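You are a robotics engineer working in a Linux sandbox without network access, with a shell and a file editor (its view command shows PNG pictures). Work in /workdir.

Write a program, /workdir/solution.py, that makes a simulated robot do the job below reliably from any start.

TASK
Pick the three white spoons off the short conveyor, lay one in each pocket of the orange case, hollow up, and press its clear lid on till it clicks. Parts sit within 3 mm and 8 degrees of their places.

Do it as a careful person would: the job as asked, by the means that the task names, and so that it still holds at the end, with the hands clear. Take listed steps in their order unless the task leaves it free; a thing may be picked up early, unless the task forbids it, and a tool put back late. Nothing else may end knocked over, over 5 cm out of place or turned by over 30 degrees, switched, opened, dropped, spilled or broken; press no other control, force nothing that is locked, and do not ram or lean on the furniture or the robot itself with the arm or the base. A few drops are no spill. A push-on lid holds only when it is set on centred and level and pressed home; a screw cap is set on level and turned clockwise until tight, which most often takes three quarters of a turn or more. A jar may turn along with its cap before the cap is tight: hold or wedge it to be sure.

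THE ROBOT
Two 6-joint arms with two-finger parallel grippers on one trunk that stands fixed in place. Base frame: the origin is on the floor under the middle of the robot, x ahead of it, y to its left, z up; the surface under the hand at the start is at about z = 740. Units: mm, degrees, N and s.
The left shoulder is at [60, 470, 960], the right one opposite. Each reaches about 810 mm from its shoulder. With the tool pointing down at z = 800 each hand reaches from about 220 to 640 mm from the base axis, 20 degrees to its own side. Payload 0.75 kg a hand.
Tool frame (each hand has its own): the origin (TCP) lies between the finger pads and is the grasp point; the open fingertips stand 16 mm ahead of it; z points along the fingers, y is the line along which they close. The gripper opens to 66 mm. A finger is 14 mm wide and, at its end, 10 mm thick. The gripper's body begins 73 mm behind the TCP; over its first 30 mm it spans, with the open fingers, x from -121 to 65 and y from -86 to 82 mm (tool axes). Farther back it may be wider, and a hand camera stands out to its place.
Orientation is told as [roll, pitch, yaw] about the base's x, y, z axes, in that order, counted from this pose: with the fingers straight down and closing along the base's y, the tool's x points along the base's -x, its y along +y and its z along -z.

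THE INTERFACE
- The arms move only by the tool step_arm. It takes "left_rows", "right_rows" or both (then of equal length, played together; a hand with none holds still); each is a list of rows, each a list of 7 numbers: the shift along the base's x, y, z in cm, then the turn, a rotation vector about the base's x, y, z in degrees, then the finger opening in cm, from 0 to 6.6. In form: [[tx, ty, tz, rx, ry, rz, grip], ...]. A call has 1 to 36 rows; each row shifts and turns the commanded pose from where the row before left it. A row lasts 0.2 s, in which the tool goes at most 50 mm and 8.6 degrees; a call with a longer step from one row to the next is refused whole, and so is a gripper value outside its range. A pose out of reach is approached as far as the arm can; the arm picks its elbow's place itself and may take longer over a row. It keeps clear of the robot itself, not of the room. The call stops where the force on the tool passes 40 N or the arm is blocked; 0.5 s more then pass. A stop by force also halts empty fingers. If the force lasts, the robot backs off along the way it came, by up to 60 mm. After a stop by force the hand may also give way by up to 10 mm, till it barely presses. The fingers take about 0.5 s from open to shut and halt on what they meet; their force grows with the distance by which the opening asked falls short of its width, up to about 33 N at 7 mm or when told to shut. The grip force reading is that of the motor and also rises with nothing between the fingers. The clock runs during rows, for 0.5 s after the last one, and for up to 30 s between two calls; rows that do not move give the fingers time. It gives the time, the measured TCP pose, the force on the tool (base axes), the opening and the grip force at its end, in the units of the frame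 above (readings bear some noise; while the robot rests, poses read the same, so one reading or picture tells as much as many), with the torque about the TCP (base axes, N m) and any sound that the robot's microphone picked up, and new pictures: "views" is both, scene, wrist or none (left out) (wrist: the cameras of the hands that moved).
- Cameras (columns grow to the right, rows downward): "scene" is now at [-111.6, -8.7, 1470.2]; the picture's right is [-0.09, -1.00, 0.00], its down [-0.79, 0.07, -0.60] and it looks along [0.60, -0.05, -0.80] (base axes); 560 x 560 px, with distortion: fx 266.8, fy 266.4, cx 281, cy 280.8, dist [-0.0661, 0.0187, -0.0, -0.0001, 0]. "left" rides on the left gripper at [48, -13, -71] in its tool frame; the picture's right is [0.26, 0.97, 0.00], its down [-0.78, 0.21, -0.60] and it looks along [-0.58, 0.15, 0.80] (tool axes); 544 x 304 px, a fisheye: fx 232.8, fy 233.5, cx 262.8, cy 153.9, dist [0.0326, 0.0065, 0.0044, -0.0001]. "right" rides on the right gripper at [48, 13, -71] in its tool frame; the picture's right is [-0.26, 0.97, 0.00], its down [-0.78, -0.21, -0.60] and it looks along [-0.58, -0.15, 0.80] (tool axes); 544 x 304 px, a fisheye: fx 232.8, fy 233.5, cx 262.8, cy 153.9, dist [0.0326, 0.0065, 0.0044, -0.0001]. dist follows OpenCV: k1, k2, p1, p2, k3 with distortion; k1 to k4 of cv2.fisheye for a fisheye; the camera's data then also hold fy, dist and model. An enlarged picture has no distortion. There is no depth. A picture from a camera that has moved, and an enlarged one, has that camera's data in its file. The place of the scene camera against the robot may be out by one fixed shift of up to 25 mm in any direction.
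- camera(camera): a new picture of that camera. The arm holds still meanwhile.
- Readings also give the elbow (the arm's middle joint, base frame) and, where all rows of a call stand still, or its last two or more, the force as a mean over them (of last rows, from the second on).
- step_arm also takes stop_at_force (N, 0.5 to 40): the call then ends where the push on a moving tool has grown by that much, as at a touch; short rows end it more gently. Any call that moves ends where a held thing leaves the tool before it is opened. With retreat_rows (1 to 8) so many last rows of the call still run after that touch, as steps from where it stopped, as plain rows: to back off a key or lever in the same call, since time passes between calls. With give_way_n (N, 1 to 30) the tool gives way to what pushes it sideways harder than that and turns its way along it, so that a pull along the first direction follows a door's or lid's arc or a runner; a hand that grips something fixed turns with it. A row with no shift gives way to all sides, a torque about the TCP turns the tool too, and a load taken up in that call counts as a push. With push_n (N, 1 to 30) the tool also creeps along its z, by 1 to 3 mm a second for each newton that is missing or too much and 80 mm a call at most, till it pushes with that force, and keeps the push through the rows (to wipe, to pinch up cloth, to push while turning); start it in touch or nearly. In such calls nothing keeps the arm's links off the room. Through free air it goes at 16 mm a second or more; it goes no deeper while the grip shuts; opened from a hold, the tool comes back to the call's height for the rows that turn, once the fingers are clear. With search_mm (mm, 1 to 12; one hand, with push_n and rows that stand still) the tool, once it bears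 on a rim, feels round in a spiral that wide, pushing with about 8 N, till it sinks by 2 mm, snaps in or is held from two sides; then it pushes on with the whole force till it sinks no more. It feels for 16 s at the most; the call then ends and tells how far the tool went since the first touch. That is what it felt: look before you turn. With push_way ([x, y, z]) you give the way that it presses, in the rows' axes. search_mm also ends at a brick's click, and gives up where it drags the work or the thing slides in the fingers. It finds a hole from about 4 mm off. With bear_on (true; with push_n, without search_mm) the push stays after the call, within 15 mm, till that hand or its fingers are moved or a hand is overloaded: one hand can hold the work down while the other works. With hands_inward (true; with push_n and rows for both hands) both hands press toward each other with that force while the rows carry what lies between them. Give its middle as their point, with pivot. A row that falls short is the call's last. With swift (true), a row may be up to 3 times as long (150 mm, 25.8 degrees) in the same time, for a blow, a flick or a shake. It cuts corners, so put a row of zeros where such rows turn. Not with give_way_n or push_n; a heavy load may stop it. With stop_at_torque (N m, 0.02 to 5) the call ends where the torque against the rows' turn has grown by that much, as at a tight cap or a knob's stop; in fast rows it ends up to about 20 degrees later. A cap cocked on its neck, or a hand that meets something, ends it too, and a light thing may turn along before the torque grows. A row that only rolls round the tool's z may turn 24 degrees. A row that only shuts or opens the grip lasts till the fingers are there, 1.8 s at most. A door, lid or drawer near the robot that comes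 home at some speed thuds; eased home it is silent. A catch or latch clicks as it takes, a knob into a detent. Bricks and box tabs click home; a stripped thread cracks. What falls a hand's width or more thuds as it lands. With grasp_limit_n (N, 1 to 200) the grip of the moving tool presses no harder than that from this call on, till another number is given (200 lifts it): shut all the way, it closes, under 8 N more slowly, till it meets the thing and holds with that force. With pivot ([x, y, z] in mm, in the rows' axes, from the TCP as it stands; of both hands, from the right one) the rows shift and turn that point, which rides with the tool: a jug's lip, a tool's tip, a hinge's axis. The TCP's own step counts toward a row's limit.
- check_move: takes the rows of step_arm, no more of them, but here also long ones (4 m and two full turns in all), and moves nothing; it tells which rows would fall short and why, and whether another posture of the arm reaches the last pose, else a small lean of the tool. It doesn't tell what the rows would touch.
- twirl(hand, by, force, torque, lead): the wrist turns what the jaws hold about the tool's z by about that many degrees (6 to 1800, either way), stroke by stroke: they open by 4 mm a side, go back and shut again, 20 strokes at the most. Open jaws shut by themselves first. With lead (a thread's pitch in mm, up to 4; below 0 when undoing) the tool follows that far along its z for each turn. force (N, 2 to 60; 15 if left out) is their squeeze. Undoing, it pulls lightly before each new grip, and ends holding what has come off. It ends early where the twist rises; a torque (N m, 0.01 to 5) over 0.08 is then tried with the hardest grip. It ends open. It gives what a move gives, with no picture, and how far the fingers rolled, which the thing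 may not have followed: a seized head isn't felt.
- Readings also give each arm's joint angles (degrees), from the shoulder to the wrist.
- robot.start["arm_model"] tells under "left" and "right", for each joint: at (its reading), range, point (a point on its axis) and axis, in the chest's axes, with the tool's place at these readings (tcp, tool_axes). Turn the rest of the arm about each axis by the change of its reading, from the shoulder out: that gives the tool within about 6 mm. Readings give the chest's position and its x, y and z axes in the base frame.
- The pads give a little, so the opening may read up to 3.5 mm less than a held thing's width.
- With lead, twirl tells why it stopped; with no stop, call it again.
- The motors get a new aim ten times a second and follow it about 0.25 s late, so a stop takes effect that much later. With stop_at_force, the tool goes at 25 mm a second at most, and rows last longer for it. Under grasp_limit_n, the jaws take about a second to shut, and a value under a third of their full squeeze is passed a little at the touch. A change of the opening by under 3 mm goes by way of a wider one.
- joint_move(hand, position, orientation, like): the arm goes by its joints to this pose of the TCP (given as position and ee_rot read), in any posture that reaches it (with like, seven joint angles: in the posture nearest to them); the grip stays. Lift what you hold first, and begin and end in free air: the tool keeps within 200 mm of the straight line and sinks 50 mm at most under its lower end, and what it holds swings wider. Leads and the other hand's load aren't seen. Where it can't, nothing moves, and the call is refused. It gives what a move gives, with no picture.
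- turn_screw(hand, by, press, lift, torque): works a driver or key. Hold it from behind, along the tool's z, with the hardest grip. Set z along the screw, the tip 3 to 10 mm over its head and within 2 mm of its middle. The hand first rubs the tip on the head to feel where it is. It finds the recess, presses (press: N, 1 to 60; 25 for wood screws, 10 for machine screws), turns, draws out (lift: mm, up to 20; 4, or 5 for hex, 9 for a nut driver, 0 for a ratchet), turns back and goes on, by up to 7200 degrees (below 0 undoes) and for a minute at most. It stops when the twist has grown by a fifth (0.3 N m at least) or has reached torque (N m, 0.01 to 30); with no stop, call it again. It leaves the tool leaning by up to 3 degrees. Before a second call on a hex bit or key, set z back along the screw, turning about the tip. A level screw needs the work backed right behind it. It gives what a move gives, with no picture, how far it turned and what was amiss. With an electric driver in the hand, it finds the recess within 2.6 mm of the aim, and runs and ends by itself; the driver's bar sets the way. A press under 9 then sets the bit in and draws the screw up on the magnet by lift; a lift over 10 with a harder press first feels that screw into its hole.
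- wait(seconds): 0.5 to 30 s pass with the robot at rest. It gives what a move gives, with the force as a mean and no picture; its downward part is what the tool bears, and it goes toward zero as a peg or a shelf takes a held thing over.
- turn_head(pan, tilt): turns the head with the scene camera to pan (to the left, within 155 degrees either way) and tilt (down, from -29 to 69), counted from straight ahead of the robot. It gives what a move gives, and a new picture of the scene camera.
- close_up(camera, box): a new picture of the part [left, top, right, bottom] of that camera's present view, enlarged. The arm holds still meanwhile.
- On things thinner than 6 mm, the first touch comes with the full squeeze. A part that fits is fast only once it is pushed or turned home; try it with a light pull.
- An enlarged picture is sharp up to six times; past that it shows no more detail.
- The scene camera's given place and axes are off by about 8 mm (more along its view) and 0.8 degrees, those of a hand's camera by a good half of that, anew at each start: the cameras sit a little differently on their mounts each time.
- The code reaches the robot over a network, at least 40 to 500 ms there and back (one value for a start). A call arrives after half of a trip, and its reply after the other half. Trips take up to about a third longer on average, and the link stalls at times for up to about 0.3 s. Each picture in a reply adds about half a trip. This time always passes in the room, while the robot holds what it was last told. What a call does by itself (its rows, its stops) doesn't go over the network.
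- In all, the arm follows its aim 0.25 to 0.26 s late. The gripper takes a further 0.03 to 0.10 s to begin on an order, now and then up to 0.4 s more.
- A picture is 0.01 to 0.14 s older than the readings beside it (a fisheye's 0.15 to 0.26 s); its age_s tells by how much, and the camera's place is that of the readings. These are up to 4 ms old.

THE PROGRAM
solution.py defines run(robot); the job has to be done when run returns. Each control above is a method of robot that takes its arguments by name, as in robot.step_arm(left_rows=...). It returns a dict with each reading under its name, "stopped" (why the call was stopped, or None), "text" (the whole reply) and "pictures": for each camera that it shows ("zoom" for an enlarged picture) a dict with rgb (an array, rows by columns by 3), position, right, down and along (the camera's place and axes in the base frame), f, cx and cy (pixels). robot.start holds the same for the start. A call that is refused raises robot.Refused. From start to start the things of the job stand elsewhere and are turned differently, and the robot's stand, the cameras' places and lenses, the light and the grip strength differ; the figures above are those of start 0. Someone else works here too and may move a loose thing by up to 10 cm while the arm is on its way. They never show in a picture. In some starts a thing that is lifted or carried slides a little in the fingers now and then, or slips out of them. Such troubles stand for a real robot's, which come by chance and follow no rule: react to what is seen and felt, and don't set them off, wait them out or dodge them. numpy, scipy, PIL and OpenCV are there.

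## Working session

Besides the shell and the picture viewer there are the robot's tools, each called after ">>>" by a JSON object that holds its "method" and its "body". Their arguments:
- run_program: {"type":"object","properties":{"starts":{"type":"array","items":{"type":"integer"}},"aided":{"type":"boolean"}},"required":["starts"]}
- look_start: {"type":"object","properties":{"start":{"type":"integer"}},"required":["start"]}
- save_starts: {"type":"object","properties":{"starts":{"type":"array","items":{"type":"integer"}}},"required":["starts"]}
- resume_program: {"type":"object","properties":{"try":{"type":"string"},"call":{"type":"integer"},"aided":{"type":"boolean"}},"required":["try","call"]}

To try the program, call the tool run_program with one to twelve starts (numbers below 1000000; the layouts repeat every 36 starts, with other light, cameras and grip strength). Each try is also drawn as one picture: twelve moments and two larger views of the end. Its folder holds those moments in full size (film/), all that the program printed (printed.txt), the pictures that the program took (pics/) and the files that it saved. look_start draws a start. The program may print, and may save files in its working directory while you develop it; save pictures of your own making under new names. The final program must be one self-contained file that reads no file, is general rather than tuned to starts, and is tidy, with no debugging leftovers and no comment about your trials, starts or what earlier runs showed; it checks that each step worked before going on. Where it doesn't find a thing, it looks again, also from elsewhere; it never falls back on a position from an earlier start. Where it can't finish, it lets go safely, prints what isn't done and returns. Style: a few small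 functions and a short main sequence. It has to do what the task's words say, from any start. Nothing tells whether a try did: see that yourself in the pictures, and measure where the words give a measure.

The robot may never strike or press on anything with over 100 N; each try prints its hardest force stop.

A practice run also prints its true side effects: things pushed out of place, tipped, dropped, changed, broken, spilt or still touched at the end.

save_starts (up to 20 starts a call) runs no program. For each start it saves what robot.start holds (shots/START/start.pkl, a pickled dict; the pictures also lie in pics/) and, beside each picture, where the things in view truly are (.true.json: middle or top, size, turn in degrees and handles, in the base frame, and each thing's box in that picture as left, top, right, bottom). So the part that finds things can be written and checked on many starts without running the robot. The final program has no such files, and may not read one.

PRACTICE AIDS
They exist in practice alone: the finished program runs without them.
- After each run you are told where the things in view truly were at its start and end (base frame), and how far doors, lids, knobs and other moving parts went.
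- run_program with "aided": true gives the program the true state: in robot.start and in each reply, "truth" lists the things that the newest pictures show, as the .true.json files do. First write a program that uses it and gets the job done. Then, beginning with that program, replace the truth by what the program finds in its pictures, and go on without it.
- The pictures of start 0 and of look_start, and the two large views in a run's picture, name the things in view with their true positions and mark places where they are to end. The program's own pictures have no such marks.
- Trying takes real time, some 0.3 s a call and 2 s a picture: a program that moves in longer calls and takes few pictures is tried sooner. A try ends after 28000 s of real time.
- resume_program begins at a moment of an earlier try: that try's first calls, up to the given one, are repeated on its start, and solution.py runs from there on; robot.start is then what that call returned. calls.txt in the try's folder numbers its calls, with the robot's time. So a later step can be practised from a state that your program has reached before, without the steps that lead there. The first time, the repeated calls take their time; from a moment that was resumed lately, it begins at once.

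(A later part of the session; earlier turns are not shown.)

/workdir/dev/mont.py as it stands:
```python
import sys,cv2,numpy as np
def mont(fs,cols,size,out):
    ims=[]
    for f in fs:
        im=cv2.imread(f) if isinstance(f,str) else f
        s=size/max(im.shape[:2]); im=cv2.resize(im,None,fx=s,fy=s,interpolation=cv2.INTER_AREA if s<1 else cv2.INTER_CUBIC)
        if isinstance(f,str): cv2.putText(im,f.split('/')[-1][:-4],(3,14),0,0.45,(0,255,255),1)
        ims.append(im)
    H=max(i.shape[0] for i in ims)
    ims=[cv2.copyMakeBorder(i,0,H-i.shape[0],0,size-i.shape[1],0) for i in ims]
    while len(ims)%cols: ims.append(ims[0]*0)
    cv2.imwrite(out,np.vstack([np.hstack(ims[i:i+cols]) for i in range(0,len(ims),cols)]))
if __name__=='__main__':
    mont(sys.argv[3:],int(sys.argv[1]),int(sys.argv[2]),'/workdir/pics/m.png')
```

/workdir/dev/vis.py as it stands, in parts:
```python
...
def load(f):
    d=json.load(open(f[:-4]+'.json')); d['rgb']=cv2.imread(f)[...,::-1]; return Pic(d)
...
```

```bash
cd /workdir; cat dev/dbg.py; for f in rp sh ps lg mv rel k3; do echo "--- $f"; cat dev/$f.py; done; cat dev/env.py; ls runs | tail -30
```

```text
import pickle,time as _time,functools
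LOG=[]; np.set_printoptions(suppress=True,precision=1,linewidth=200); TRUTH={}; SHOTS=[]
class Spy:
    def __init__(s,r): s._r=r; s.start=r.start; s.Refused=r.Refused; LOG.append(('start',{},r.start))
    def __getattr__(s,k):
        f=getattr(s._r,k)
        def g(**kw):
            r=f(**kw); LOG.append((k,kw,r))
            if r.get('stopped') or r.get('heard'): print('  #',len(LOG)-1,r.get('time_s'),(r.get('stopped') or '')[:90],r.get('heard') or '')
            return r
        return g
def _tp(name,near=None):
    ts=[t for t in LOG[-1][2].get('truth',[]) if t['name']==name]
    if not ts: return None
    t=min(ts,key=lambda t:norm(np.subtract(t['centre'],near))) if near is not None else ts[0]
    return t
def _f(T): return f"({T[0,3]:.1f} {T[1,3]:.1f} {T[2,3]:.1f} y{yaw_of(T):.1f} r{np.degrees(np.arcsin(T[2,1])):.1f} p{np.degrees(np.arcsin(T[2,0])):.1f})"
def _t(t): return '' if t is None else f"true {t['centre']} y{t['yaw']} t{t['tilt']}"
def _name(sh): return 'long spoon' if sh is SPOON else 'case lid' if sh is HANDLE else 'spoon case'
def _wrap(name,after=None,before=None):
    f=globals()[name]
    def g(*a,**k):
        if before: before(*a,**k)
        r=f(*a,**k)
        if after: after(r,*a,**k)
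        return r
    globals()[name]=g
_last=[None]; _fits=[]
_wrap('fit',lambda r,*a,**k:(_last.__setitem__(0,r),_fits.append(r)))
def _seen(r,p,sh,ex,*a):
    _last[0]=next((f for f in _fits[::-1] if f[0] is r),_last[0])
    if KEEP: SHOTS.append((len(LOG)-1,p,sh,r))
    if p.pose[2,3]<500: print(f'    {len(LOG)-1} held {_name(sh)}',gap(ex,r),f'{_last[0][1]:.2f}',_t(_tp(_name(sh),LOG[-1][2]['pictures']['zoom']['position'])))
    else: print(f'    {len(LOG)-1} {_name(sh)}',_f(r),'d',gap(ex,r)[[0,1,2,5]],f'{_last[0][1]:.2f}',_t(_tp(_name(sh),r[:3,3])))
KEEP=False
def _watch(name):
    f=globals()[name]
    def g(p,sh,ex,*a):
        try: r=f(p,sh,ex,*a)
        except Setback:
            print(f'    {len(LOG)-1} FAILED',name,_name(sh),'expected',_f(ex),'last',_f(_fits[-1][0]),f'{_fits[-1][1]:.2f}',_t(_tp(_name(sh),ex[:3,3])))
            if KEEP: SHOTS.append((len(LOG)-1,p,sh,_fits[-1][0]))
            raise
        _seen(r,p,sh,ex); return r
    globals()[name]=g
_watch('spot'); _watch('confirm')
def _now(): return next(r['time_s'] for _,_,r in LOG[::-1] if 'time_s' in r)
_sv=Workplace.survey
def _survey(s):
    _sv(s); print('survey',len(LOG)-1,_now(),'case',s.case is not None and _f(s.case),'lid',s.lid is not None and _f(s.lid),[tuple(T[:3,3].round().astype(int).tolist()) for T in s.spoons],s.filled)
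Workplace.survey=_survey
_wrap('plan',lambda r,place,part,*a:print(f"plan {len(LOG)-1} {part.name} {r[0].name} from {_f(r[1])} lean {np.degrees(np.arcsin(r[2][2,0])):.0f} roll {np.degrees(np.arcsin(r[2][2,1])):.0f} to {_f(r[3]) if np.ndim(r[3]) else r[3]}"))
_wrap('calibrate',lambda r,place:print('calibrated',len(LOG)-1,[a.offsets for a in place.arms],[gap(a.given_mount,a.mount) for a in place.arms]))
_wrap('pick_up',lambda r,place,arm,*a:print('    gripped',len(LOG)-1,arm.width,arm.reply[arm.name+'_gripper_force']))
_stl=Arm.settle
def _settle0(a,g,*b,**k):
    n=len(LOG); _stl(a,g,*b,**k); print('      settle',len(LOG)-1,len(LOG)-n,gap(g,a.pose),a.reply[a.name+'_ft_force'])
Arm.settle=_settle0
def _rel():
    c,l=_tp('spoon case'),_tp('case lid')
    if c and l: return _t(c)+' lid '+str(np.subtract(l['centre'],c['centre']))+f" {(l['yaw']-c['yaw']+90)%180-90} t{l['tilt']}"
_wrap('hook_on',lambda r,arm,case,tool,corner:print('    hooked',len(LOG)-1,corner,gap(case@tool,arm.pose),arm.reply[arm.name+'_ft_force'],_rel()))
_wrap('press',lambda r,arm:print('    pressed',len(LOG)-1,r,arm.reply[arm.name+'_ft_force'],_rel()))
_run=run
def run(robot):
    robot=Spy(robot)
    try: _run(robot)
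    finally:
        if not KEEP: pickle.dump(LOG,open('log.pkl','wb'))
--- rp
"""python3 rp.py RUN : replay with the solution that ran, cache the shots and the poses"""
import sys,pickle,os,io,contextlib
sys.path.insert(0,'/workdir/dev')
run_=sys.argv[1]; d=f'/workdir/runs/{run_}'
exec(open(d+'/solution.py').read())
class Replay:
    class Refused(Exception): pass
    def __init__(s,L): s.L=L; s.i=0; s.start=L[0][2]
    def __getattr__(s,k):
        def g(**kw):
            s.i+=1; assert s.L[s.i][0]==k,(s.i,k,s.L[s.i][0]); return s.L[s.i][2]
        return g
KEEP=True
L=pickle.load(open(d+'/log.pkl','rb'))[:int(sys.argv[2]) if len(sys.argv)>2 else None]; ARMS={}; POSES={}; GOAL=[None]
_wrap_look=Arm.look
def _look(a):
    p=_wrap_look(a); ARMS[len(LOG)-1]=dict(name=a.name,pose=a.pose,mount=a.mount,width=a.width,pic=tuple(p),truth=LOG[-1][2].get('truth',[]),joints=a.joints); return p
Arm.look=_look
_rd=Arm.read
def _read(a,r):
    _rd(a,r); POSES[len(LOG)-1]=dict(name=a.name,pose=a.pose,width=a.width,force=r[a.name+'_ft_force'],goal=GOAL[0],opening=a.opening,truth=r.get('truth',[]),joints=a.joints,reading=a.reading,offsets=a.offsets)
Arm.read=_read
_st=Arm.settle
def _settle(a,g,*b,**k):
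    GOAL[0]=g
    try: return _st(a,g,*b,**k)
    finally: GOAL[0]=None
Arm.settle=_settle
try:
    with contextlib.redirect_stdout(io.StringIO()): run(Replay(L))
except (AssertionError,IndexError) as e: print('stopped',e)
for n,p,sh,T in SHOTS: ARMS[n].setdefault('fits',[]).append(('spoon' if sh is SPOON else 'handle' if sh is HANDLE else 'case', p.pose[2,3]<500, T))
pickle.dump(ARMS,open(d+'/shots.pkl','wb')); pickle.dump(POSES,open(d+'/poses.pkl','wb'))
--- sh
exec(open('/workdir/dev/t1.py').read().split("if __name__")[0]+open('/workdir/dev/world.py').read()+open('/workdir/dev/job.py').read())
SH=dict(spoon=SPOON,handle=HANDLE,case=CASE)
def shots(run): return pickle.load(open(f'/workdir/runs/{run}/shots.pkl','rb'))
def pic(s): return Picture(*s['pic'])
def fits(s): return [(SH[k],s['pose']@T if held else T) for k,held,T in s.get('fits',[])]
def label(im,t): cv2.putText(im,str(t),(5,40),0,1.3,(0,255,255),2); return im
if __name__=='__main__':
    S=shots(sys.argv[1]); ns=list(map(int,sys.argv[2:]))
    mont([label(draw(pic(S[n]),fits(S[n]),1),n) for n in ns],min(len(ns),4 if len(ns)>6 else 3),480 if len(ns)>6 else 620,'/workdir/pics/m.png')
--- ps
"""python3 ps.py RUN [a b]: settle steps with fingertip heights"""
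exec(open('/workdir/dev/sh.py').read().split("if __name__=='__main__':\n    S=")[0])
np.set_printoptions(precision=1)
P=pickle.load(open(f'/workdir/runs/{sys.argv[1]}/poses.pkl','rb')); a,b=map(int,sys.argv[2:4]) if len(sys.argv)>2 else (0,9999); prev=None
for n,s in P.items():
    if a<=n<b and (len(sys.argv)>2 or s['goal'] is not None or (prev and prev['goal'] is not None)):
        tips=[apply(s['pose'],f[:4])[:,2].min() for f in fingers(s['width']).solids]
        near=[f"{t['name'][-4:]}{[int(v) for v in t['centre']]} {t['yaw']:.0f} t{t['tilt']}" for t in s['truth'] if 'yaw' in t and (norm(t['centre'][:2]-s['pose'][:2,3])<35 or (t['name']=='spoon case' and norm(t['centre'][:2]-s['pose'][:2,3])<100))]
        print(n,s['name'][0],s['pose'][:3,3],'tips',np.array(tips),'err',None if s['goal'] is None else gap(s['goal'],s['pose']),s['force'],s['width'],*near)
    prev=s
--- lg
import pickle,sys
L=pickle.load(open(f'/workdir/runs/{sys.argv[1]}/log.pkl','rb'))
import numpy as np
for a,b in zip(sys.argv[2::2],sys.argv[3::2]):
  for i in range(int(a),min(len(L),int(b))):
    k,kw,r=L[i]; h='left' if 'left_rows' in kw else 'right'
    if k!='step_arm': print(i,k,kw.get('camera')); continue
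    tr=r.get('truth',[]); p=np.array(r[h+'_position'])
    near=[t for t in tr if 'yaw' in t and (np.linalg.norm(t['centre'][:2]-p[:2])<45 or t['name']=='spoon case')]
    print(i,h[0],len(kw[h+'_rows']),(np.sum(kw[h+'_rows'],0)[:3]*10).round(1),r[h+'_position'],r[h+'_ft_force'],'w',r[h+'_gripper_width'],r['stopped'] or '',r.get('heard') or '',*[f"{t['name'][-4:]}{[int(v) for v in t['centre']]} {t['yaw']:.0f} t{t['tilt']}" for t in near])
--- mv
"""where things moved: python3 mv.py RUN [name]"""
import pickle,sys,numpy as np
L=pickle.load(open(f'/workdir/runs/{sys.argv[1]}/log.pkl','rb')); seen={}
for i,(k,kw,r) in enumerate(L):
    for t in r.get('truth',[]):
        if 'yaw' not in t or (len(sys.argv)>2 and sys.argv[2] not in t['name']): continue
        key=(t['name'],*t['centre'])
        if not any(k[0]==key[0] and np.linalg.norm(np.subtract(k[1:],key[1:]))<2 for k in seen):
            h='left' if 'left_rows' in kw else 'right'
            print(i,k,t['name'],t['centre'],t['yaw'],t['tilt'],h,r.get(h+'_position'))
        seen[key]=i
--- rel
"""spoons relative to their pockets over a run: rel.py RUN [from]"""
import pickle,sys,numpy as np
L=pickle.load(open(f'/workdir/runs/{sys.argv[1]}/log.pkl','rb')); last=None
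for i,(k,kw,r) in enumerate(L):
    tr=r.get('truth',[]); c=[t for t in tr if t['name']=='spoon case']
    if not c or i<int(sys.argv[2] if len(sys.argv)>2 else 0): continue
    c=c[0]; a=np.radians(c['yaw']); R=np.array([[np.cos(a),np.sin(a)],[-np.sin(a),np.cos(a)]]); o=[]
    for t in tr:
        if t['name']=='long spoon' and t['centre'][2]<764:
            d=R@np.subtract(t['centre'],c['centre'])[:2]
            if abs(d[1])<15: k_=round(d[0]/60); o.append((k_,f"{k_}: side {d[0]-60*k_:+.1f} along {d[1]:+.1f} z{t['centre'][2]:.0f} y{(t['yaw']-c['yaw']-90+180)%360-180:.0f} t{t['tilt']}"))
    s=f"{c['centre']} {c['yaw']} t{c['tilt']} | "+' | '.join(x for _,x in sorted(o))
    if s!=last and o: print(i,s)
    last=s
--- k3
"""estimated against true spoon-to-case offsets, in tool axes"""
exec(open('/workdir/dev/sh.py').read().split("if __name__=='__main__':\n    S=")[0])
np.set_printoptions(precision=1)
A=[]
for run_ in sys.argv[1:]:
    S=shots(run_); P=pickle.load(open(f'/workdir/runs/{run_}/poses.pkl','rb'))
    for n,s in S.items():
        f=s.get('fits',[])
        if len(f)==2 and f[0][:2]==('spoon',True) and s['pose'][2,3]<830:
            held,case=f[0][2],f[1][2]; o=[]; m=n
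            ks=[n-1]
            while m+1 in P and P[m+1]['opening']==0: m+=1; ks.append(m)
            for k in ks:
                p=P[k]; sp=p['pose']@held; c=apply(sp,[(0,0,4)])[0]
                ts=[t for t in p['truth'] if t['name']=='long spoon' and norm(t['centre']-c)<15]; tc=[t for t in p['truth'] if t['name']=='spoon case']
                if not ts or not tc: continue
                t=min(ts,key=lambda t:norm(t['centre']-c)); e=np.subtract(t['centre'],tc[0]['centre'])-(c-case[:3,3]-(0,0,10.5))
                H=lying(p['pose'],0)[:3,:3]; o.append(f"{H.T@e}t{t['tilt']}")
                A.append([s['name']=='left',k==ks[0],*(H.T@e)])
            print(run_[-2:],n,s['name'][0],f"lean{np.degrees(np.arcsin(s['pose'][2,0])):.0f} flip{int(held[0,0]>0)}",held[:3,3],*o)
A=np.array(A)
for l in(1,0):
    for first in(1,0): B=A[(A[:,0]==l)&(A[:,1]==first),2:]; print(l,first,len(B),B.mean(0),B.std(0))
from cal import *
from mont import mont
X=pickle.load(open('X.pkl','rb'))
pics=[true_pic(r,last,X[1]) for tag,r,last,cmd in pickle.load(open('/workdir/runs/007_start1/log.pkl','rb')) if tag in('fing','case')]
pics+=[true_pic(r,last,X[1]) for tag,r,last,cmd in pickle.load(open('/workdir/runs/006_start1/log.pkl','rb')) if tag in('lid','spoon') and 'zoom' in r['pictures']]
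# epipolar picture: for edges along y, look at the x-z plane; each view smears its pixels along its rays
out=[]
for y0 in(-40,-250,60):
    xs,zs=np.meshgrid(np.arange(120,700,.5),np.arange(900,700,-.5)); acc=np.zeros(xs.shape); n=acc.copy()
    for p in pics:
        g=cv2.GaussianBlur(p.rgb.astype(np.float32),(0,0),1); m=0
        for dy in(-8,0,8):
            uv=p.px(np.stack([xs,np.full(xs.shape,y0+dy),zs],-1)).astype(np.float32); m=m+cv2.remap(g,uv[...,0],uv[...,1],cv2.INTER_LINEAR,borderValue=(np.nan,)*3)/3
        e=np.hypot(cv2.Sobel(m,-1,1,0),cv2.Sobel(m,-1,0,1)).max(2); ok=np.isfinite(e)
        acc+=np.where(ok,np.minimum(e/60,1),0); n+=ok
    im=cv2.cvtColor(np.clip(acc/(n+3)*500,0,255).astype(np.uint8),cv2.COLOR_GRAY2BGR)
    for x in range(150,700,50): cv2.putText(im,str(x),((x-120)*2-12,395),0,.4,(0,255,255)); cv2.line(im,((x-120)*2,370),((x-120)*2,380),(0,255,255))
    for z in(740,810,833): cv2.putText(im,str(z),(0,(900-z)*2+4),0,.4,(0,255,255)); im[(900-z)*2,::6]=(0,255,255)
    out.append(im)
cv2.imwrite('/workdir/pics/m1.png',np.vstack(out[:2]))
014_start1
015_start1
016_start1
017_start1
018_start1
019_start1
019_start9
020_start108
020_start115
020_start116
020_start119
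020_start120
020_start122
020_start125
020_start136
020_start138
020_start139
020_start141
020_start143
021_start37
022_start36
022_start38
022_start39
022_start47
023_start36
023_start44
023_start45
023_start47
023_start52
023_start66
```

View /workdir/pics/m.png

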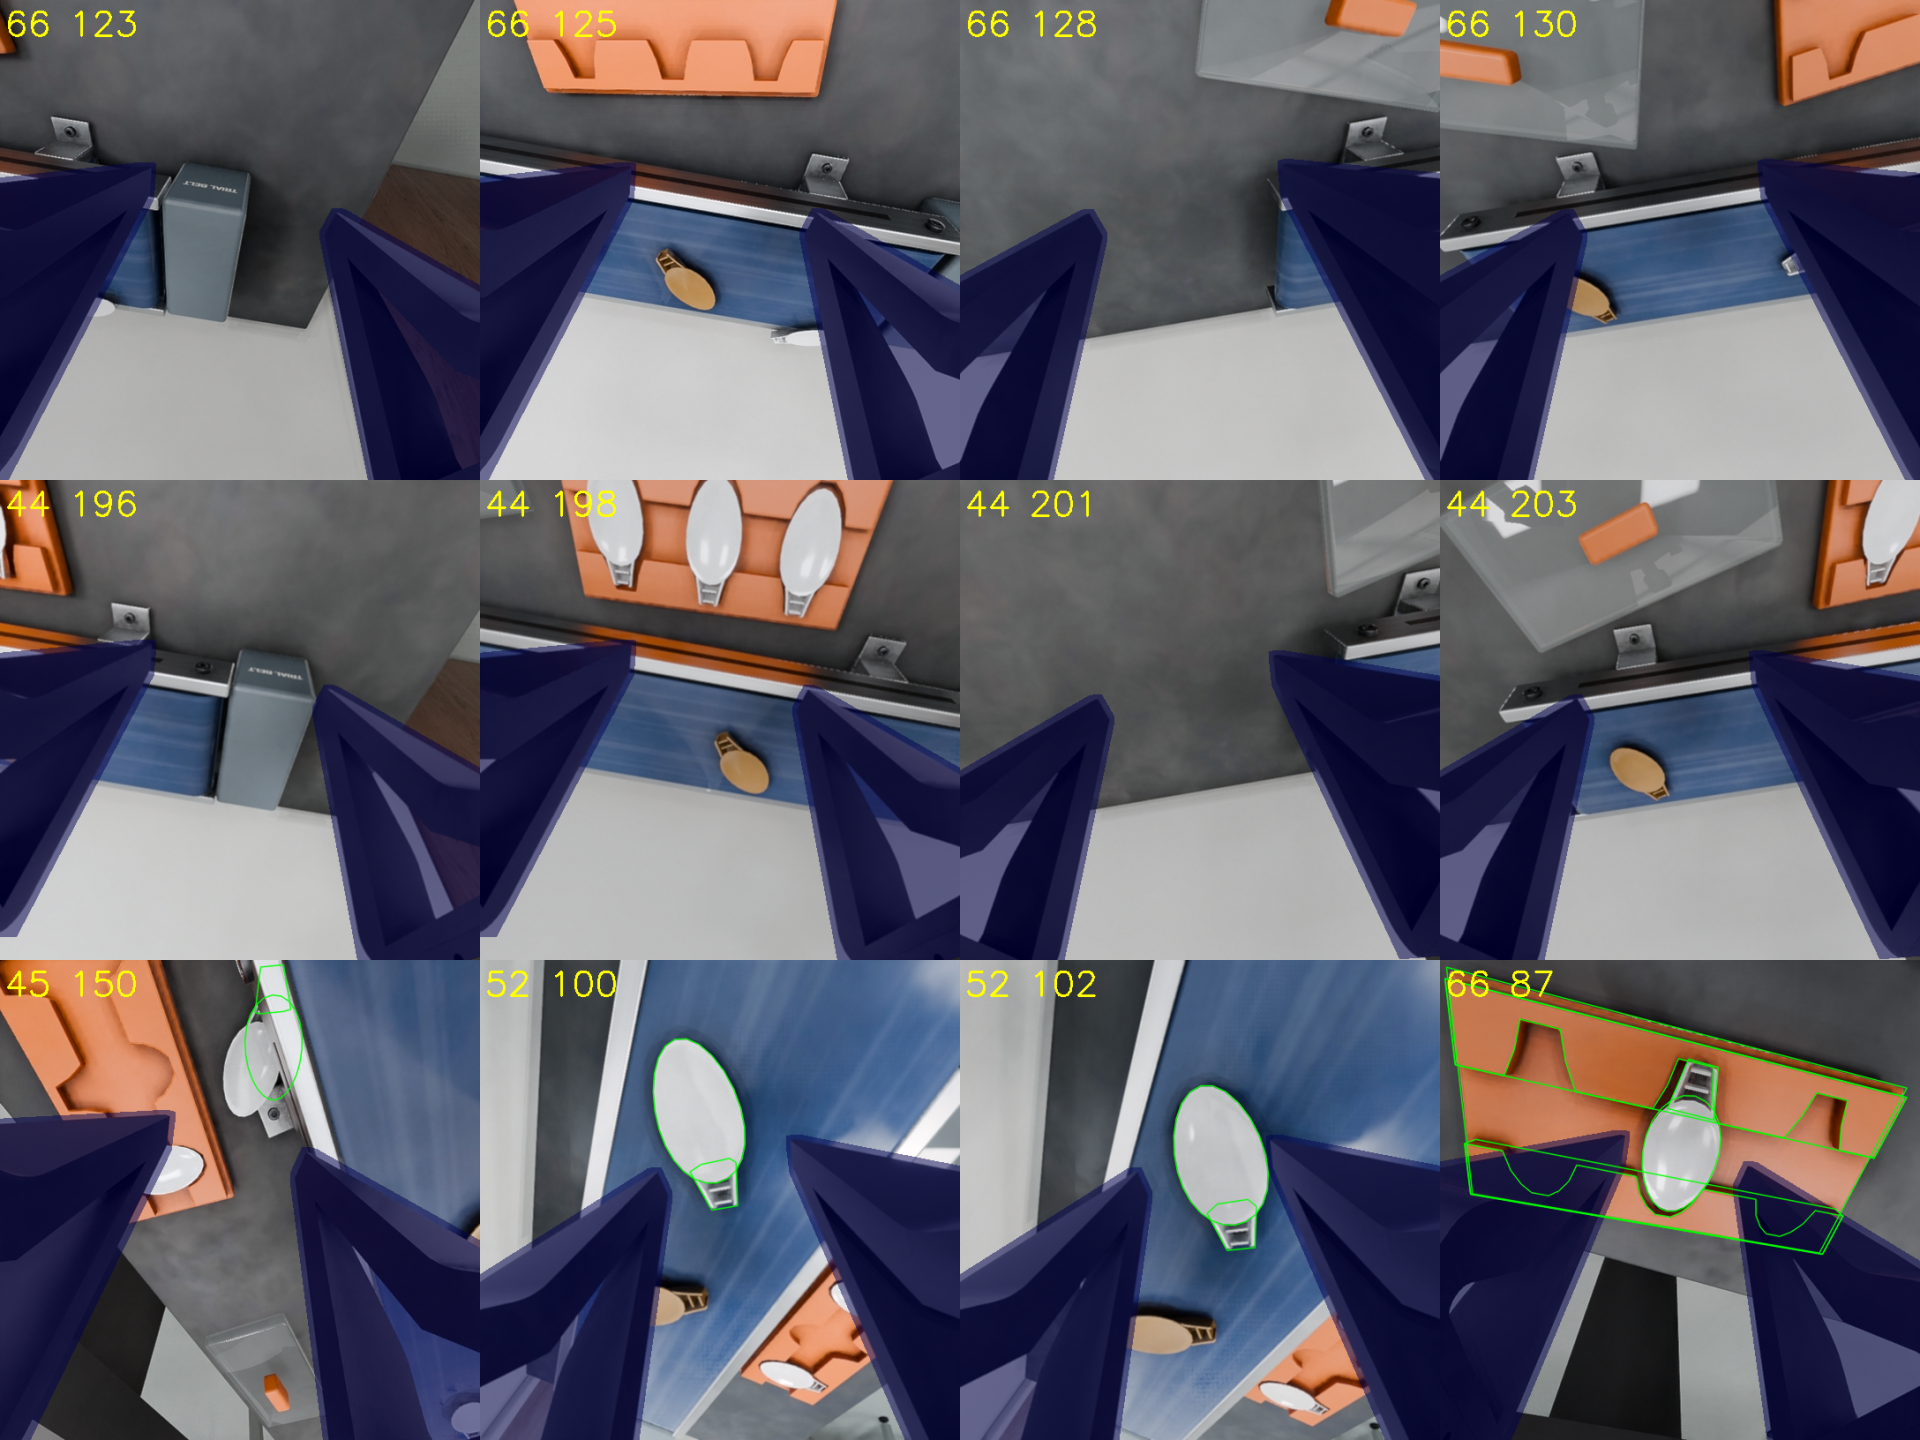

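```bash
cd /workdir/dev; export OMP_NUM_THREADS=1; for r in 023_start47 023_start36; do echo == $r; python3 rel.py $r | tail -22; done; grep -n "plan.*lid" ../runs/023_start47/printed.txt ../runs/023_start36/printed.txt; tail -22 ../runs/023_start47/printed.txt
```

```text
== 023_start47
60 [342.0, 88.0, 750.0] -84.0 t0 | 0: side +2.9 along -1.3 z760 y-1 t4
61 [342.0, 87.0, 750.0] -84.0 t0 | 0: side +1.9 along -1.2 z758 y-2 t0
78 [342.0, 87.0, 750.0] -84.0 t0 | 0: side +5.0 along -0.5 z759 y-9 t7
86 [341.0, 87.0, 750.0] -84.0 t0 | 0: side +3.1 along +0.7 z759 y0 t6
87 [341.0, 87.0, 750.0] -84.0 t0 | 0: side +2.1 along +0.8 z758 y-2 t0
114 [341.0, 87.0, 750.0] -84.0 t0 | 0: side +2.0 along -0.2 z758 y-2 t0 | 1: side -0.8 along -1.2 z763 y0 t0
115 [341.0, 87.0, 750.0] -84.0 t0 | 0: side +2.0 along -0.2 z758 y-2 t0 | 1: side +1.4 along +0.6 z760 y1 t1
116 [341.0, 87.0, 750.0] -84.0 t0 | 0: side +2.0 along -0.2 z758 y-2 t0 | 1: side +2.4 along +0.5 z758 y-1 t0
158 [341.0, 87.0, 750.0] -84.0 t0 | -1: side +1.7 along +0.1 z760 y0 t1 | 0: side +2.0 along -0.2 z758 y-2 t0 | 1: side +2.4 along +0.5 z758 y-1 t0
159 [341.0, 87.0, 750.0] -84.0 t0 | -1: side +1.7 along +0.1 z758 y-1 t0 | 0: side +2.0 along -0.2 z758 y-2 t0 | 1: side +2.4 along +0.5 z758 y-1 t0
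208 [340.0, 86.0, 750.0] -84.0 t0 | -1: side +2.7 along -0.0 z758 y0 t0 | 0: side +3.0 along -0.3 z758 y-1 t0 | 1: side +2.4 along +0.5 z758 y0 t0
209 [340.0, 86.0, 750.0] -84.0 t0 | -1: side +1.7 along +0.1 z758 y0 t0 | 0: side +2.0 along -0.2 z758 y-2 t0 | 1: side +2.4 along +0.5 z758 y0 t0
210 [336.0, 92.0, 750.0] -84.0 t0 | -1: side +2.8 along +1.0 z758 y-1 t0 | 0: side +3.1 along +0.7 z758 y-2 t0 | 1: side +2.4 along +0.5 z758 y-1 t0
211 [331.0, 97.0, 750.0] -84.0 t0 | -1: side +1.7 along +0.1 z758 y-1 t0 | 0: side +2.1 along +0.8 z758 y-2 t0 | 1: side +2.4 along +0.5 z758 y0 t0
212 [320.0, 95.0, 750.0] -83.0 t0 | -1: side +1.7 along +1.1 z758 y0 t0 | 0: side +2.1 along +0.7 z758 y-1 t0 | 1: side +2.6 along +1.4 z758 y0 t0
245 [319.0, 98.0, 751.0] -83.0 t0 | -1: side +1.7 along +1.1 z758 y-1 t0 | 0: side +3.1 along +0.6 z758 y-2 t0 | 1: side +2.6 along +1.4 z758 y-1 t0
246 [317.0, 99.0, 751.0] -83.0 t0 | -1: side +1.8 along +2.1 z758 y-1 t0 | 0: side +3.1 along +0.6 z758 y-2 t0 | 1: side +2.6 along +1.4 z758 y-1 t0
247 [316.0, 103.0, 750.0] -83.0 t0 | -1: side +0.7 along +1.2 z758 y-1 t0 | 0: side +2.1 along +0.7 z758 y-2 t0 | 1: side +2.6 along +1.4 z758 y-1 t0
248 [316.0, 115.0, 750.0] -83.0 t0 | -1: side +0.8 along +2.2 z758 y-2 t0 | 0: side +2.1 along +0.7 z758 y-2 t0 | 1: side +2.6 along +1.4 z758 y-1 t0
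249 [315.0, 113.0, 750.0] -83.0 t0 | -1: side +0.8 along +2.2 z758 y-2 t0 | 0: side +2.1 along +0.7 z758 y-2 t0 | 1: side +2.6 along +1.4 z758 y-1 t0
250 [312.0, 112.0, 750.0] -83.0 t0 | -1: side +1.0 along +3.2 z758 y-2 t0 | 0: side +2.2 along +1.7 z758 y-1 t0 | 1: side +1.8 along +2.5 z758 y0 t0
251 [309.0, 109.0, 750.0] -83.0 t0 | -1: side +0.8 along +2.2 z758 y-1 t0 | 0: side +2.2 along +1.7 z758 y-1 t0 | 1: side +2.8 along +2.4 z758 y0 t0
== 023_start36
68 [393.0, 67.0, 750.0] 105.0 t0 | 1: side -0.3 along +2.6 z762 y0 t1
69 [393.0, 67.0, 750.0] 105.0 t0 | 1: side -0.3 along +2.6 z758 y0 t0
82 [392.0, 67.0, 750.0] 105.0 t0 | 1: side -0.3 along +2.6 z758 y0 t0
86 [392.0, 67.0, 750.0] 105.0 t0 | 1: side +0.4 along +1.4 z758 y-2 t0
96 [392.0, 67.0, 750.0] 105.0 t0 | 1: side +0.7 along +2.4 z761 y0 t0
97 [392.0, 67.0, 750.0] 105.0 t0 | 1: side +0.4 along +1.4 z758 y1 t0
124 [392.0, 67.0, 750.0] 105.0 t0 | -1: side -0.7 along -2.4 z760 y0 t9 | 1: side +0.4 along +1.4 z758 y1 t0
125 [392.0, 67.0, 750.0] 105.0 t0 | -1: side -0.7 along -2.4 z760 y0 t8 | 1: side +0.4 along +1.4 z758 y1 t0
153 [392.0, 67.0, 750.0] 105.0 t0 | -1: side -0.7 along -2.4 z760 y0 t8 | 0: side -0.4 along +2.2 z760 y1 t2 | 1: side +0.4 along +1.4 z758 y1 t0
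154 [392.0, 67.0, 750.0] 105.0 t0 | -1: side -0.7 along -2.4 z760 y0 t8 | 0: side -0.4 along +2.2 z758 y2 t0 | 1: side +0.4 along +1.4 z758 y1 t0
170 [392.0, 67.0, 750.0] 105.0 t0 | -1: side -0.7 along -2.4 z760 y0 t8 | 0: side +0.5 along +1.9 z758 y1 t0 | 1: side +0.4 along +1.4 z758 y1 t0
171 [392.0, 67.0, 750.0] 105.0 t0 | -1: side -0.7 along -2.4 z760 y0 t8 | 1: side +0.4 along +1.4 z758 y1 t0
179 [392.0, 67.0, 750.0] 105.0 t0 | -1: side -0.7 along -2.4 z760 y0 t8 | 0: side +1.0 along +3.9 z761 y0 t1 | 1: side +0.4 along +1.4 z758 y1 t0
180 [392.0, 67.0, 750.0] 105.0 t0 | -1: side -0.7 along -2.4 z760 y0 t8 | 0: side +0.8 along +2.9 z760 y0 t1 | 1: side +0.4 along +1.4 z758 y1 t0
181 [392.0, 67.0, 750.0] 105.0 t0 | -1: side -0.7 along -2.4 z760 y0 t8 | 0: side +1.5 along +1.7 z758 y0 t0 | 1: side +0.4 along +1.4 z758 y1 t0
208 [392.0, 67.0, 750.0] 105.0 t0 | -1: side -1.1 along -0.2 z758 y0 t0 | 0: side +1.7 along +2.6 z758 y0 t0 | 1: side +0.4 along +1.4 z758 y1 t0
209 [389.0, 66.0, 750.0] 106.0 t0 | -1: side -1.4 along -0.1 z758 y0 t0 | 0: side +0.6 along +1.9 z758 y-1 t0 | 1: side -0.5 along +0.6 z758 y1 t0
210 [392.0, 76.0, 750.0] 105.0 t0 | -1: side -1.8 along +1.0 z758 y0 t0 | 0: side +0.5 along +1.9 z758 y-1 t0 | 1: side +0.4 along +1.4 z758 y0 t0
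211 [391.0, 75.0, 750.0] 104.0 t0 | -1: side -1.8 along -0.0 z758 y1 t0 | 0: side +0.5 along +1.9 z758 y0 t0 | 1: side +0.4 along +2.5 z758 y1 t0
212 [387.0, 73.0, 750.0] 105.0 t0 | -1: side -1.1 along -0.2 z758 y0 t0 | 0: side +1.2 along +0.7 z758 y-1 t0 | 1: side +1.1 along +0.2 z758 y1 t0
213 [383.0, 69.0, 750.0] 104.0 t0 | -1: side -1.1 along -1.3 z758 y1 t0 | 0: side +1.2 along +0.7 z758 y0 t0 | 1: side +0.9 along +0.3 z758 y1 t0
../runs/023_start47/printed.txt:71:plan 166 lid right from (383.1 -132.6 740.0 y68.0 r-0.0 p-0.0) lean 20 roll 0 to 1
../runs/023_start47/printed.txt:81:plan 189 lid right from (334.5 -130.8 740.0 y68.2 r-0.0 p-0.0) lean 20 roll 0 to 1
../runs/023_start47/printed.txt:98:plan 224 lid right from (337.0 -126.5 740.0 y67.9 r-0.0 p-0.0) lean 20 roll 0 to 1
../runs/023_start36/printed.txt:79:plan 187 lid right from (400.8 -156.4 740.0 y75.9 r-0.0 p-0.0) lean -30 roll 0 to 0
    hooked 211 [1. 1.] [-3.4  8.2  7.5  1.  -0.2 -0.6] [8.8, 7.3, 5.4] true [331.0, 97.0, 750.0] y-84.0 t0 lid [ 5.  1. 24.] 0.0 t4
    214 held case lid [-1.4  0.   3.5  0.   0.  -0. ] 0.78 true [347.0, 55.0, 878.0] y-84.0 t2
    214 FAILED confirm spoon case expected (346.9 89.5 737.8 y-83.7 r0.0 p0.0) last (345.2 88.3 737.9 y-84.4 r0.0 p0.0) 0.04 true [320.0, 95.0, 750.0] y-83.0 t0
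Starting the step again: a thing does not look as expected
      settle 218 2 [ 3.1  3.7 11.2  0.7 -0.7 -0.1] [2.5, 0.8, -0.2]
survey 224 428.1 case (327.0 96.0 739.8 y-82.4 r-0.0 p0.0) lid (337.0 -126.5 740.0 y67.9 r-0.0 p-0.0) [] {0, 1, 2}
plan 224 lid right from (337.0 -126.5 740.0 y67.9 r-0.0 p-0.0) lean 20 roll 0 to 1
    226 case lid (332.6 -128.2 740.6 y67.4 r-0.3 p-0.0) d [-4.4 -1.7  0.7 -0.6] 0.85 true [329.0, -130.0, 757.0] y-113.0 t0
    228 case lid (333.6 -128.5 740.0 y67.3 r-0.4 p0.1) d [ 1.  -0.3 -0.6 -0.1] 0.90 true [329.0, -130.0, 757.0] y-113.0 t0
      settle 232 4 [-0.5  0.2  0.4 -0.1  0.1 -0. ] [0.4, 0.0, 2.4]
    gripped 233 15.0 32.6
    236 held case lid [-4.  -0.1  4.1  0.   0.  -0. ] 0.90 true [329.0, 53.0, 872.0] y-83.0 t1
    236 spoon case (324.6 97.9 737.4 y-82.3 r-0.0 p0.0) d [-2.4  1.9 -2.5  0.1] 0.52 true [320.0, 95.0, 750.0] y-83.0 t0
    238 held case lid [-0.1 -0.   0.2  0.   0.  -0. ] 0.91 true [318.0, 95.0, 831.0] y-82.0 t1
    238 spoon case (326.1 97.4 737.3 y-82.3 r-0.0 p0.0) d [ 1.4 -0.5 -0.  -0. ] 0.60 true [320.0, 95.0, 750.0] y-83.0 t0
      settle 241 3 [-0.8  0.2 -1.  -0.1  0.3  0.1] [-7.6, -11.9, 0.3]
      settle 244 3 [ 1.8  0.3  0.4  0.1 -0.3 -0.1] [6.1, 12.1, 0.5]
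    hooked 247 [1. 1.] [-4.9  5.9  1.5  0.5 -0.1 -0.1] [8.2, 11.2, -0.4] true [316.0, 103.0, 750.0] y-83.0 t0 lid [-1.  0. 23.] 0.0 t0
  # 248 468.5  snap
    pressed 249 True [1.7, 2.0, 4.6] true [315.0, 113.0, 750.0] y-83.0 t0 lid [ 0.  0. 21.] 0.0 t0
survey 255 482.2 case (315.2 110.2 739.7 y-82.7 r-0.5 p-0.0) lid (315.3 109.9 755.0 y98.5 r-0.0 p-0.0) [] {0, 1, 2}
Done: the three white spoons are in the case and its lid has clicked on.
```

```bash
cd /workdir/dev; export OMP_NUM_THREADS=1; cat dyn.py; python3 - <<'E'
import pickle,glob,numpy as np
np.set_printoptions(suppress=True,precision=1,linewidth=200)
for f in sorted(glob.glob('/workdir/runs/*/log.pkl')):
    try: L=pickle.load(open(f,'rb'))
    except Exception as e: continue
    if len(L[0])!=3: continue
    for i,(k,kw,r) in enumerate(L):
        if k=='step_arm' and kw.get('push_n',0)>10:
            h='left' if 'left_rows' in kw else 'right'
            print(f.split('/')[-2],h)
            for j in range(i-1,min(i+4,len(L))):
                k2,kw2,r2=L[j]
                if k2!='step_arm': continue
                c=[t for t in r2.get('truth',[]) if t['name']=='spoon case']
                print('  ',j,{a:b for a,b in kw2.items() if 'rows' not in a},r2['time_s'],r2[h+'_position'],r2[h+'_ee_rot'],r2[h+'_ft_force'],r2[h+'_gripper_width'],r2.get('heard'),c and c[0]['centre'])
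            last=r['text']
print(last[:1500])
E
```

```text
import sys,pickle
from core import *
np.set_printoptions(suppress=True,precision=2,linewidth=220)
def rd(r,h):
    T=frame(r[h+'_position'])@turned(y=180); T[:3,:3]=Rotation.from_euler('xyz',r[h+'_ee_rot'],degrees=True).as_matrix()@T[:3,:3]; return T
def jac(q,side):
    T=forward(q,side); return np.array([gap(T,forward(q+e*.01,side))*100*[.18/np.pi,.18/np.pi,.18/np.pi,1,1,1] for e in np.eye(6)]).T
def series(run,h):
    L=pickle.load(open(f'/workdir/runs/{run}/log.pkl','rb')); side=1 if h=='left' else -1
    C=frame(L[0][2][h+'_position'])@turned(y=180); out=[]
    for i,(k,kw,r) in enumerate(L):
        if k=='step_arm' and h+'_rows' in kw:
            cs=[]
            for row in kw[h+'_rows']: C=nudge(C,np.array(row[:6])*[10,10,10,1,1,1]); cs.append(inverse(C,side))
            if r['stopped']: break
        elif k=='wait': cs=[]
        else: continue
        q=inverse(rd(r,h),side); tau=jac(q,side).T@np.r_[r[h+'_ft_force'],r[h+'_wrist_torque']]
        out.append(dict(i=i,t=r['time_s'],c=inverse(C,side),q=q,tau=tau,cs=cs))
    return out
if __name__=='__main__':
    S=series(sys.argv[1],sys.argv[2])
    for a,b in zip(S,S[1:]): print(b['i'],b['t'],'dc',b['c']-a['c'],'dq',b['q']-a['q'],'lag',b['c']-b['q'],'tau',b['tau'])
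021_start37 right
   370 {} 675.4 [325.8, 47.5, 796.5] [-0.2, -11.2, 73.1] [-1.4, -11.0, 13.9] 15.1 None [323.0, 71.0, 750.0]
   371 {'push_n': 22, 'push_way': [0, 0, -1]} 678.5 [322.7, 56.2, 792.1] [-0.4, -12.7, 73.6] [-4.1, -12.5, 22.3] 15.1 None [323.0, 78.0, 750.0]
   372 {'push_n': 30, 'push_way': [0, 0, -1]} 681.5 [324.3, 63.8, 789.9] [-0.6, -14.6, 73.7] [-5.6, -17.3, 31.1] 15.1 None [324.0, 84.0, 750.0]
   373 {} 683.0 [320.5, 60.1, 790.0] [-0.4, -13.4, 73.8] [6.8, 8.9, 5.5] 15.1 None [321.0, 82.0, 750.0]
   374 {} 685.1 [311.5, 30.0, 827.9] [0.8, -6.5, 73.9] [1.8, 7.2, -2.7] 15.1 None [315.0, 74.0, 750.0]
021_start37 right
   371 {'push_n': 22, 'push_way': [0, 0, -1]} 678.5 [322.7, 56.2, 792.1] [-0.4, -12.7, 73.6] [-4.1, -12.5, 22.3] 15.1 None [323.0, 78.0, 750.0]
   372 {'push_n': 30, 'push_way': [0, 0, -1]} 681.5 [324.3, 63.8, 789.9] [-0.6, -14.6, 73.7] [-5.6, -17.3, 31.1] 15.1 None [324.0, 84.0, 750.0]
   373 {} 683.0 [320.5, 60.1, 790.0] [-0.4, -13.4, 73.8] [6.8, 8.9, 5.5] 15.1 None [321.0, 82.0, 750.0]
   374 {} 685.1 [311.5, 30.0, 827.9] [0.8, -6.5, 73.9] [1.8, 7.2, -2.7] 15.1 None [315.0, 74.0, 750.0]
021_start37 right
   382 {} 696.4 [322.7, 58.5, 788.4] [-0.7, -9.2, 72.8] [4.3, 12.8, 0.2] 15.1 None [318.0, 64.0, 750.0]
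   383 {'push_n': 22, 'push_way': [0, 0, -1]} 699.5 [327.8, 68.6, 785.9] [-0.7, -12.9, 72.7] [-6.0, -9.7, 22.2] 15.1 snap [323.0, 74.0, 750.0]
   384 {} 700.7 [329.1, 67.2, 780.8] [-0.7, -12.7, 72.7] [-1.6, -1.9, 17.8] 29.2 None [323.0, 74.0, 750.0]
   385 {} 702.2 [324.4, 58.1, 781.2] [-0.2, -9.7, 72.6] [4.1, 8.8, -2.5] 28.3 None [319.0, 66.0, 750.0]
   386 {} 704.7 [323.1, 55.8, 859.3] [-0.1, -8.3, 72.3] [-0.4, 1.3, -5.0] 65.9 None [328.0, 62.0, 750.0]
022_start38 left
   216 {} 525.1 [391.1, 153.3, 791.1] [4.9, 20.8, 110.1] [7.3, -2.6, -3.9] 15.2 None [388.0, 139.0, 750.0]
   217 {'push_n': 22, 'push_way': [0, 0, -1]} 528.6 [395.8, 147.9, 789.3] [3.8, 23.0, 109.8] [-4.9, 7.4, 24.2] 15.4 snap [391.0, 133.0, 750.0]
   218 {'push_n': 2, 'push_way': [0, 0, -1]} 531.5 [393.4, 149.1, 789.3] [4.3, 22.1, 110.2] [2.6, -1.0, 7.6] 15.2 None [389.0, 135.0, 751.0]
   219 {} 533.1 [394.8, 149.8, 789.5] [3.9, 22.2, 109.8] [1.2, -1.2, 5.8] 39.8 None [381.0, 133.0, 750.0]
   220 {} 534.9 [386.4, 154.0, 809.9] [5.2, 20.2, 109.8] [0.8, -0.6, -4.1] 40.3 None [378.0, 135.0, 750.0]
022_start39 left
   186 {} 365.3 [378.7, 171.5, 784.0] [-1.9, 7.0, 84.3] [6.0, -4.1, -3.2] 15.2 None [381.0, 167.0, 750.0]
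   187 {'push_n': 22, 'push_way': [0, 0, -1]} 368.3 [382.3, 166.9, 782.3] [-3.4, 8.4, 84.3] [-5.3, 5.2, 21.5] 15.0 snap [384.0, 163.0, 750.0]
   188 {'push_n': 2, 'push_way': [0, 0, -1]} 370.9 [380.1, 168.5, 782.6] [-2.7, 8.0, 84.4] [1.3, 0.2, 6.2] 15.3 None [382.0, 164.0, 751.0]
   189 {} 372.1 [380.0, 169.2, 781.6] [-2.8, 7.7, 84.1] [1.5, -0.6, 4.8] 40.1 None [382.0, 164.0, 750.0]
   190 {} 373.6 [375.9, 173.2, 804.6] [-1.9, 6.7, 84.0] [-0.3, 0.8, -4.0] 40.3 None [381.0, 165.0, 750.0]
023_start36 right
   209 {} 424.6 [388.8, 61.5, 784.4] [-0.1, -28.6, 107.0] [10.1, 9.2, -1.8] 15.2 None [389.0, 66.0, 750.0]
   210 {'push_n': 22, 'push_way': [0, 0, -1]} 427.7 [392.2, 72.0, 782.4] [-2.2, -31.1, 107.4] [-5.2, -11.7, 21.3] 15.0 snap [392.0, 76.0, 750.0]
   211 {'push_n': 2, 'push_way': [0, 0, -1]} 430.4 [391.0, 70.3, 782.5] [-1.7, -30.6, 107.0] [4.9, 5.1, 4.8] 15.0 None [391.0, 75.0, 750.0]
   212 {} 431.6 [391.0, 68.7, 781.3] [-1.8, -29.9, 107.1] [4.2, 5.0, 4.4] 34.0 None [387.0, 73.0, 750.0]
   213 {} 433.1 [382.5, 62.7, 793.4] [0.1, -28.2, 107.3] [6.7, 7.8, -4.1] 34.3 None [383.0, 69.0, 750.0]
023_start47 right
   247 {} 465.6 [313.6, 103.0, 787.3] [3.5, 17.7, -77.4] [8.2, 11.2, -0.4] 15.0 None [316.0, 103.0, 750.0]
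   248 {'push_n': 22, 'push_way': [0, 0, -1]} 468.5 [314.2, 115.8, 779.9] [5.3, 20.8, -77.1] [-2.2, -7.9, 20.8] 15.1 snap [316.0, 115.0, 750.0]
   249 {'push_n': 2, 'push_way': [0, 0, -1]} 471.1 [312.3, 113.7, 779.9] [4.7, 20.2, -77.2] [1.7, 2.0, 4.6] 15.0 None [315.0, 113.0, 750.0]
   250 {} 472.2 [311.9, 111.6, 778.8] [4.5, 19.8, -77.2] [1.5, 2.7, 4.2] 33.9 None [312.0, 112.0, 750.0]
   251 {} 473.6 [305.1, 103.8, 789.6] [2.9, 17.1, -76.7] [0.0, 0.5, -3.9] 34.3 None [309.0, 109.0, 750.0]
time_s: 468.5
left_position: [327.1, 496.3, 1008.8]
left_ee_rot: [2.5, 3.1, 1.8]
left_ft_force: [0.8, 0.4, -0.4]
left_mean force: [-0.05, 0.18, -0.01]
left_wrist_torque: [0.01, -0.02, -0.01]
left_gripper_width: 66.1
left_gripper_force: 0.0
left_joint angles: [-3.7, -14.1, 0.0, 115.2, -2.6, 82.0, -1.5]
left_elbow: [43.6, 466.9, 1264.0]
right_position: [314.2, 115.8, 779.9]
right_ee_rot: [5.3, 20.8, -77.1]
right_ft_force: [-2.2, -7.9, 20.8]
right_mean force: [-0.33, -4.04, 12.72]
right_wrist_torque: [-0.44, 0.55, 0.11]
right_gripper_width: 15.1
right_gripper_force: 33.4
right_joint angles: [63.8, 59.0, 0.0, 50.1, 11.2, 51.8, 136.4]
right_elbow: [188.1, -209.5, 1064.6]
right joints allow a turn about the tool's z of: [40.0, -310.0]
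chest position: [-0.3, -0.1, 960.1]
chest axes: [[1.0, 0.0, 0.0002], [0.0, 1.0, 0.0002], [-0.0002, -0.0002, 1.0]]
head pan, tilt: [0.0, 50.0]
heard: snap
```

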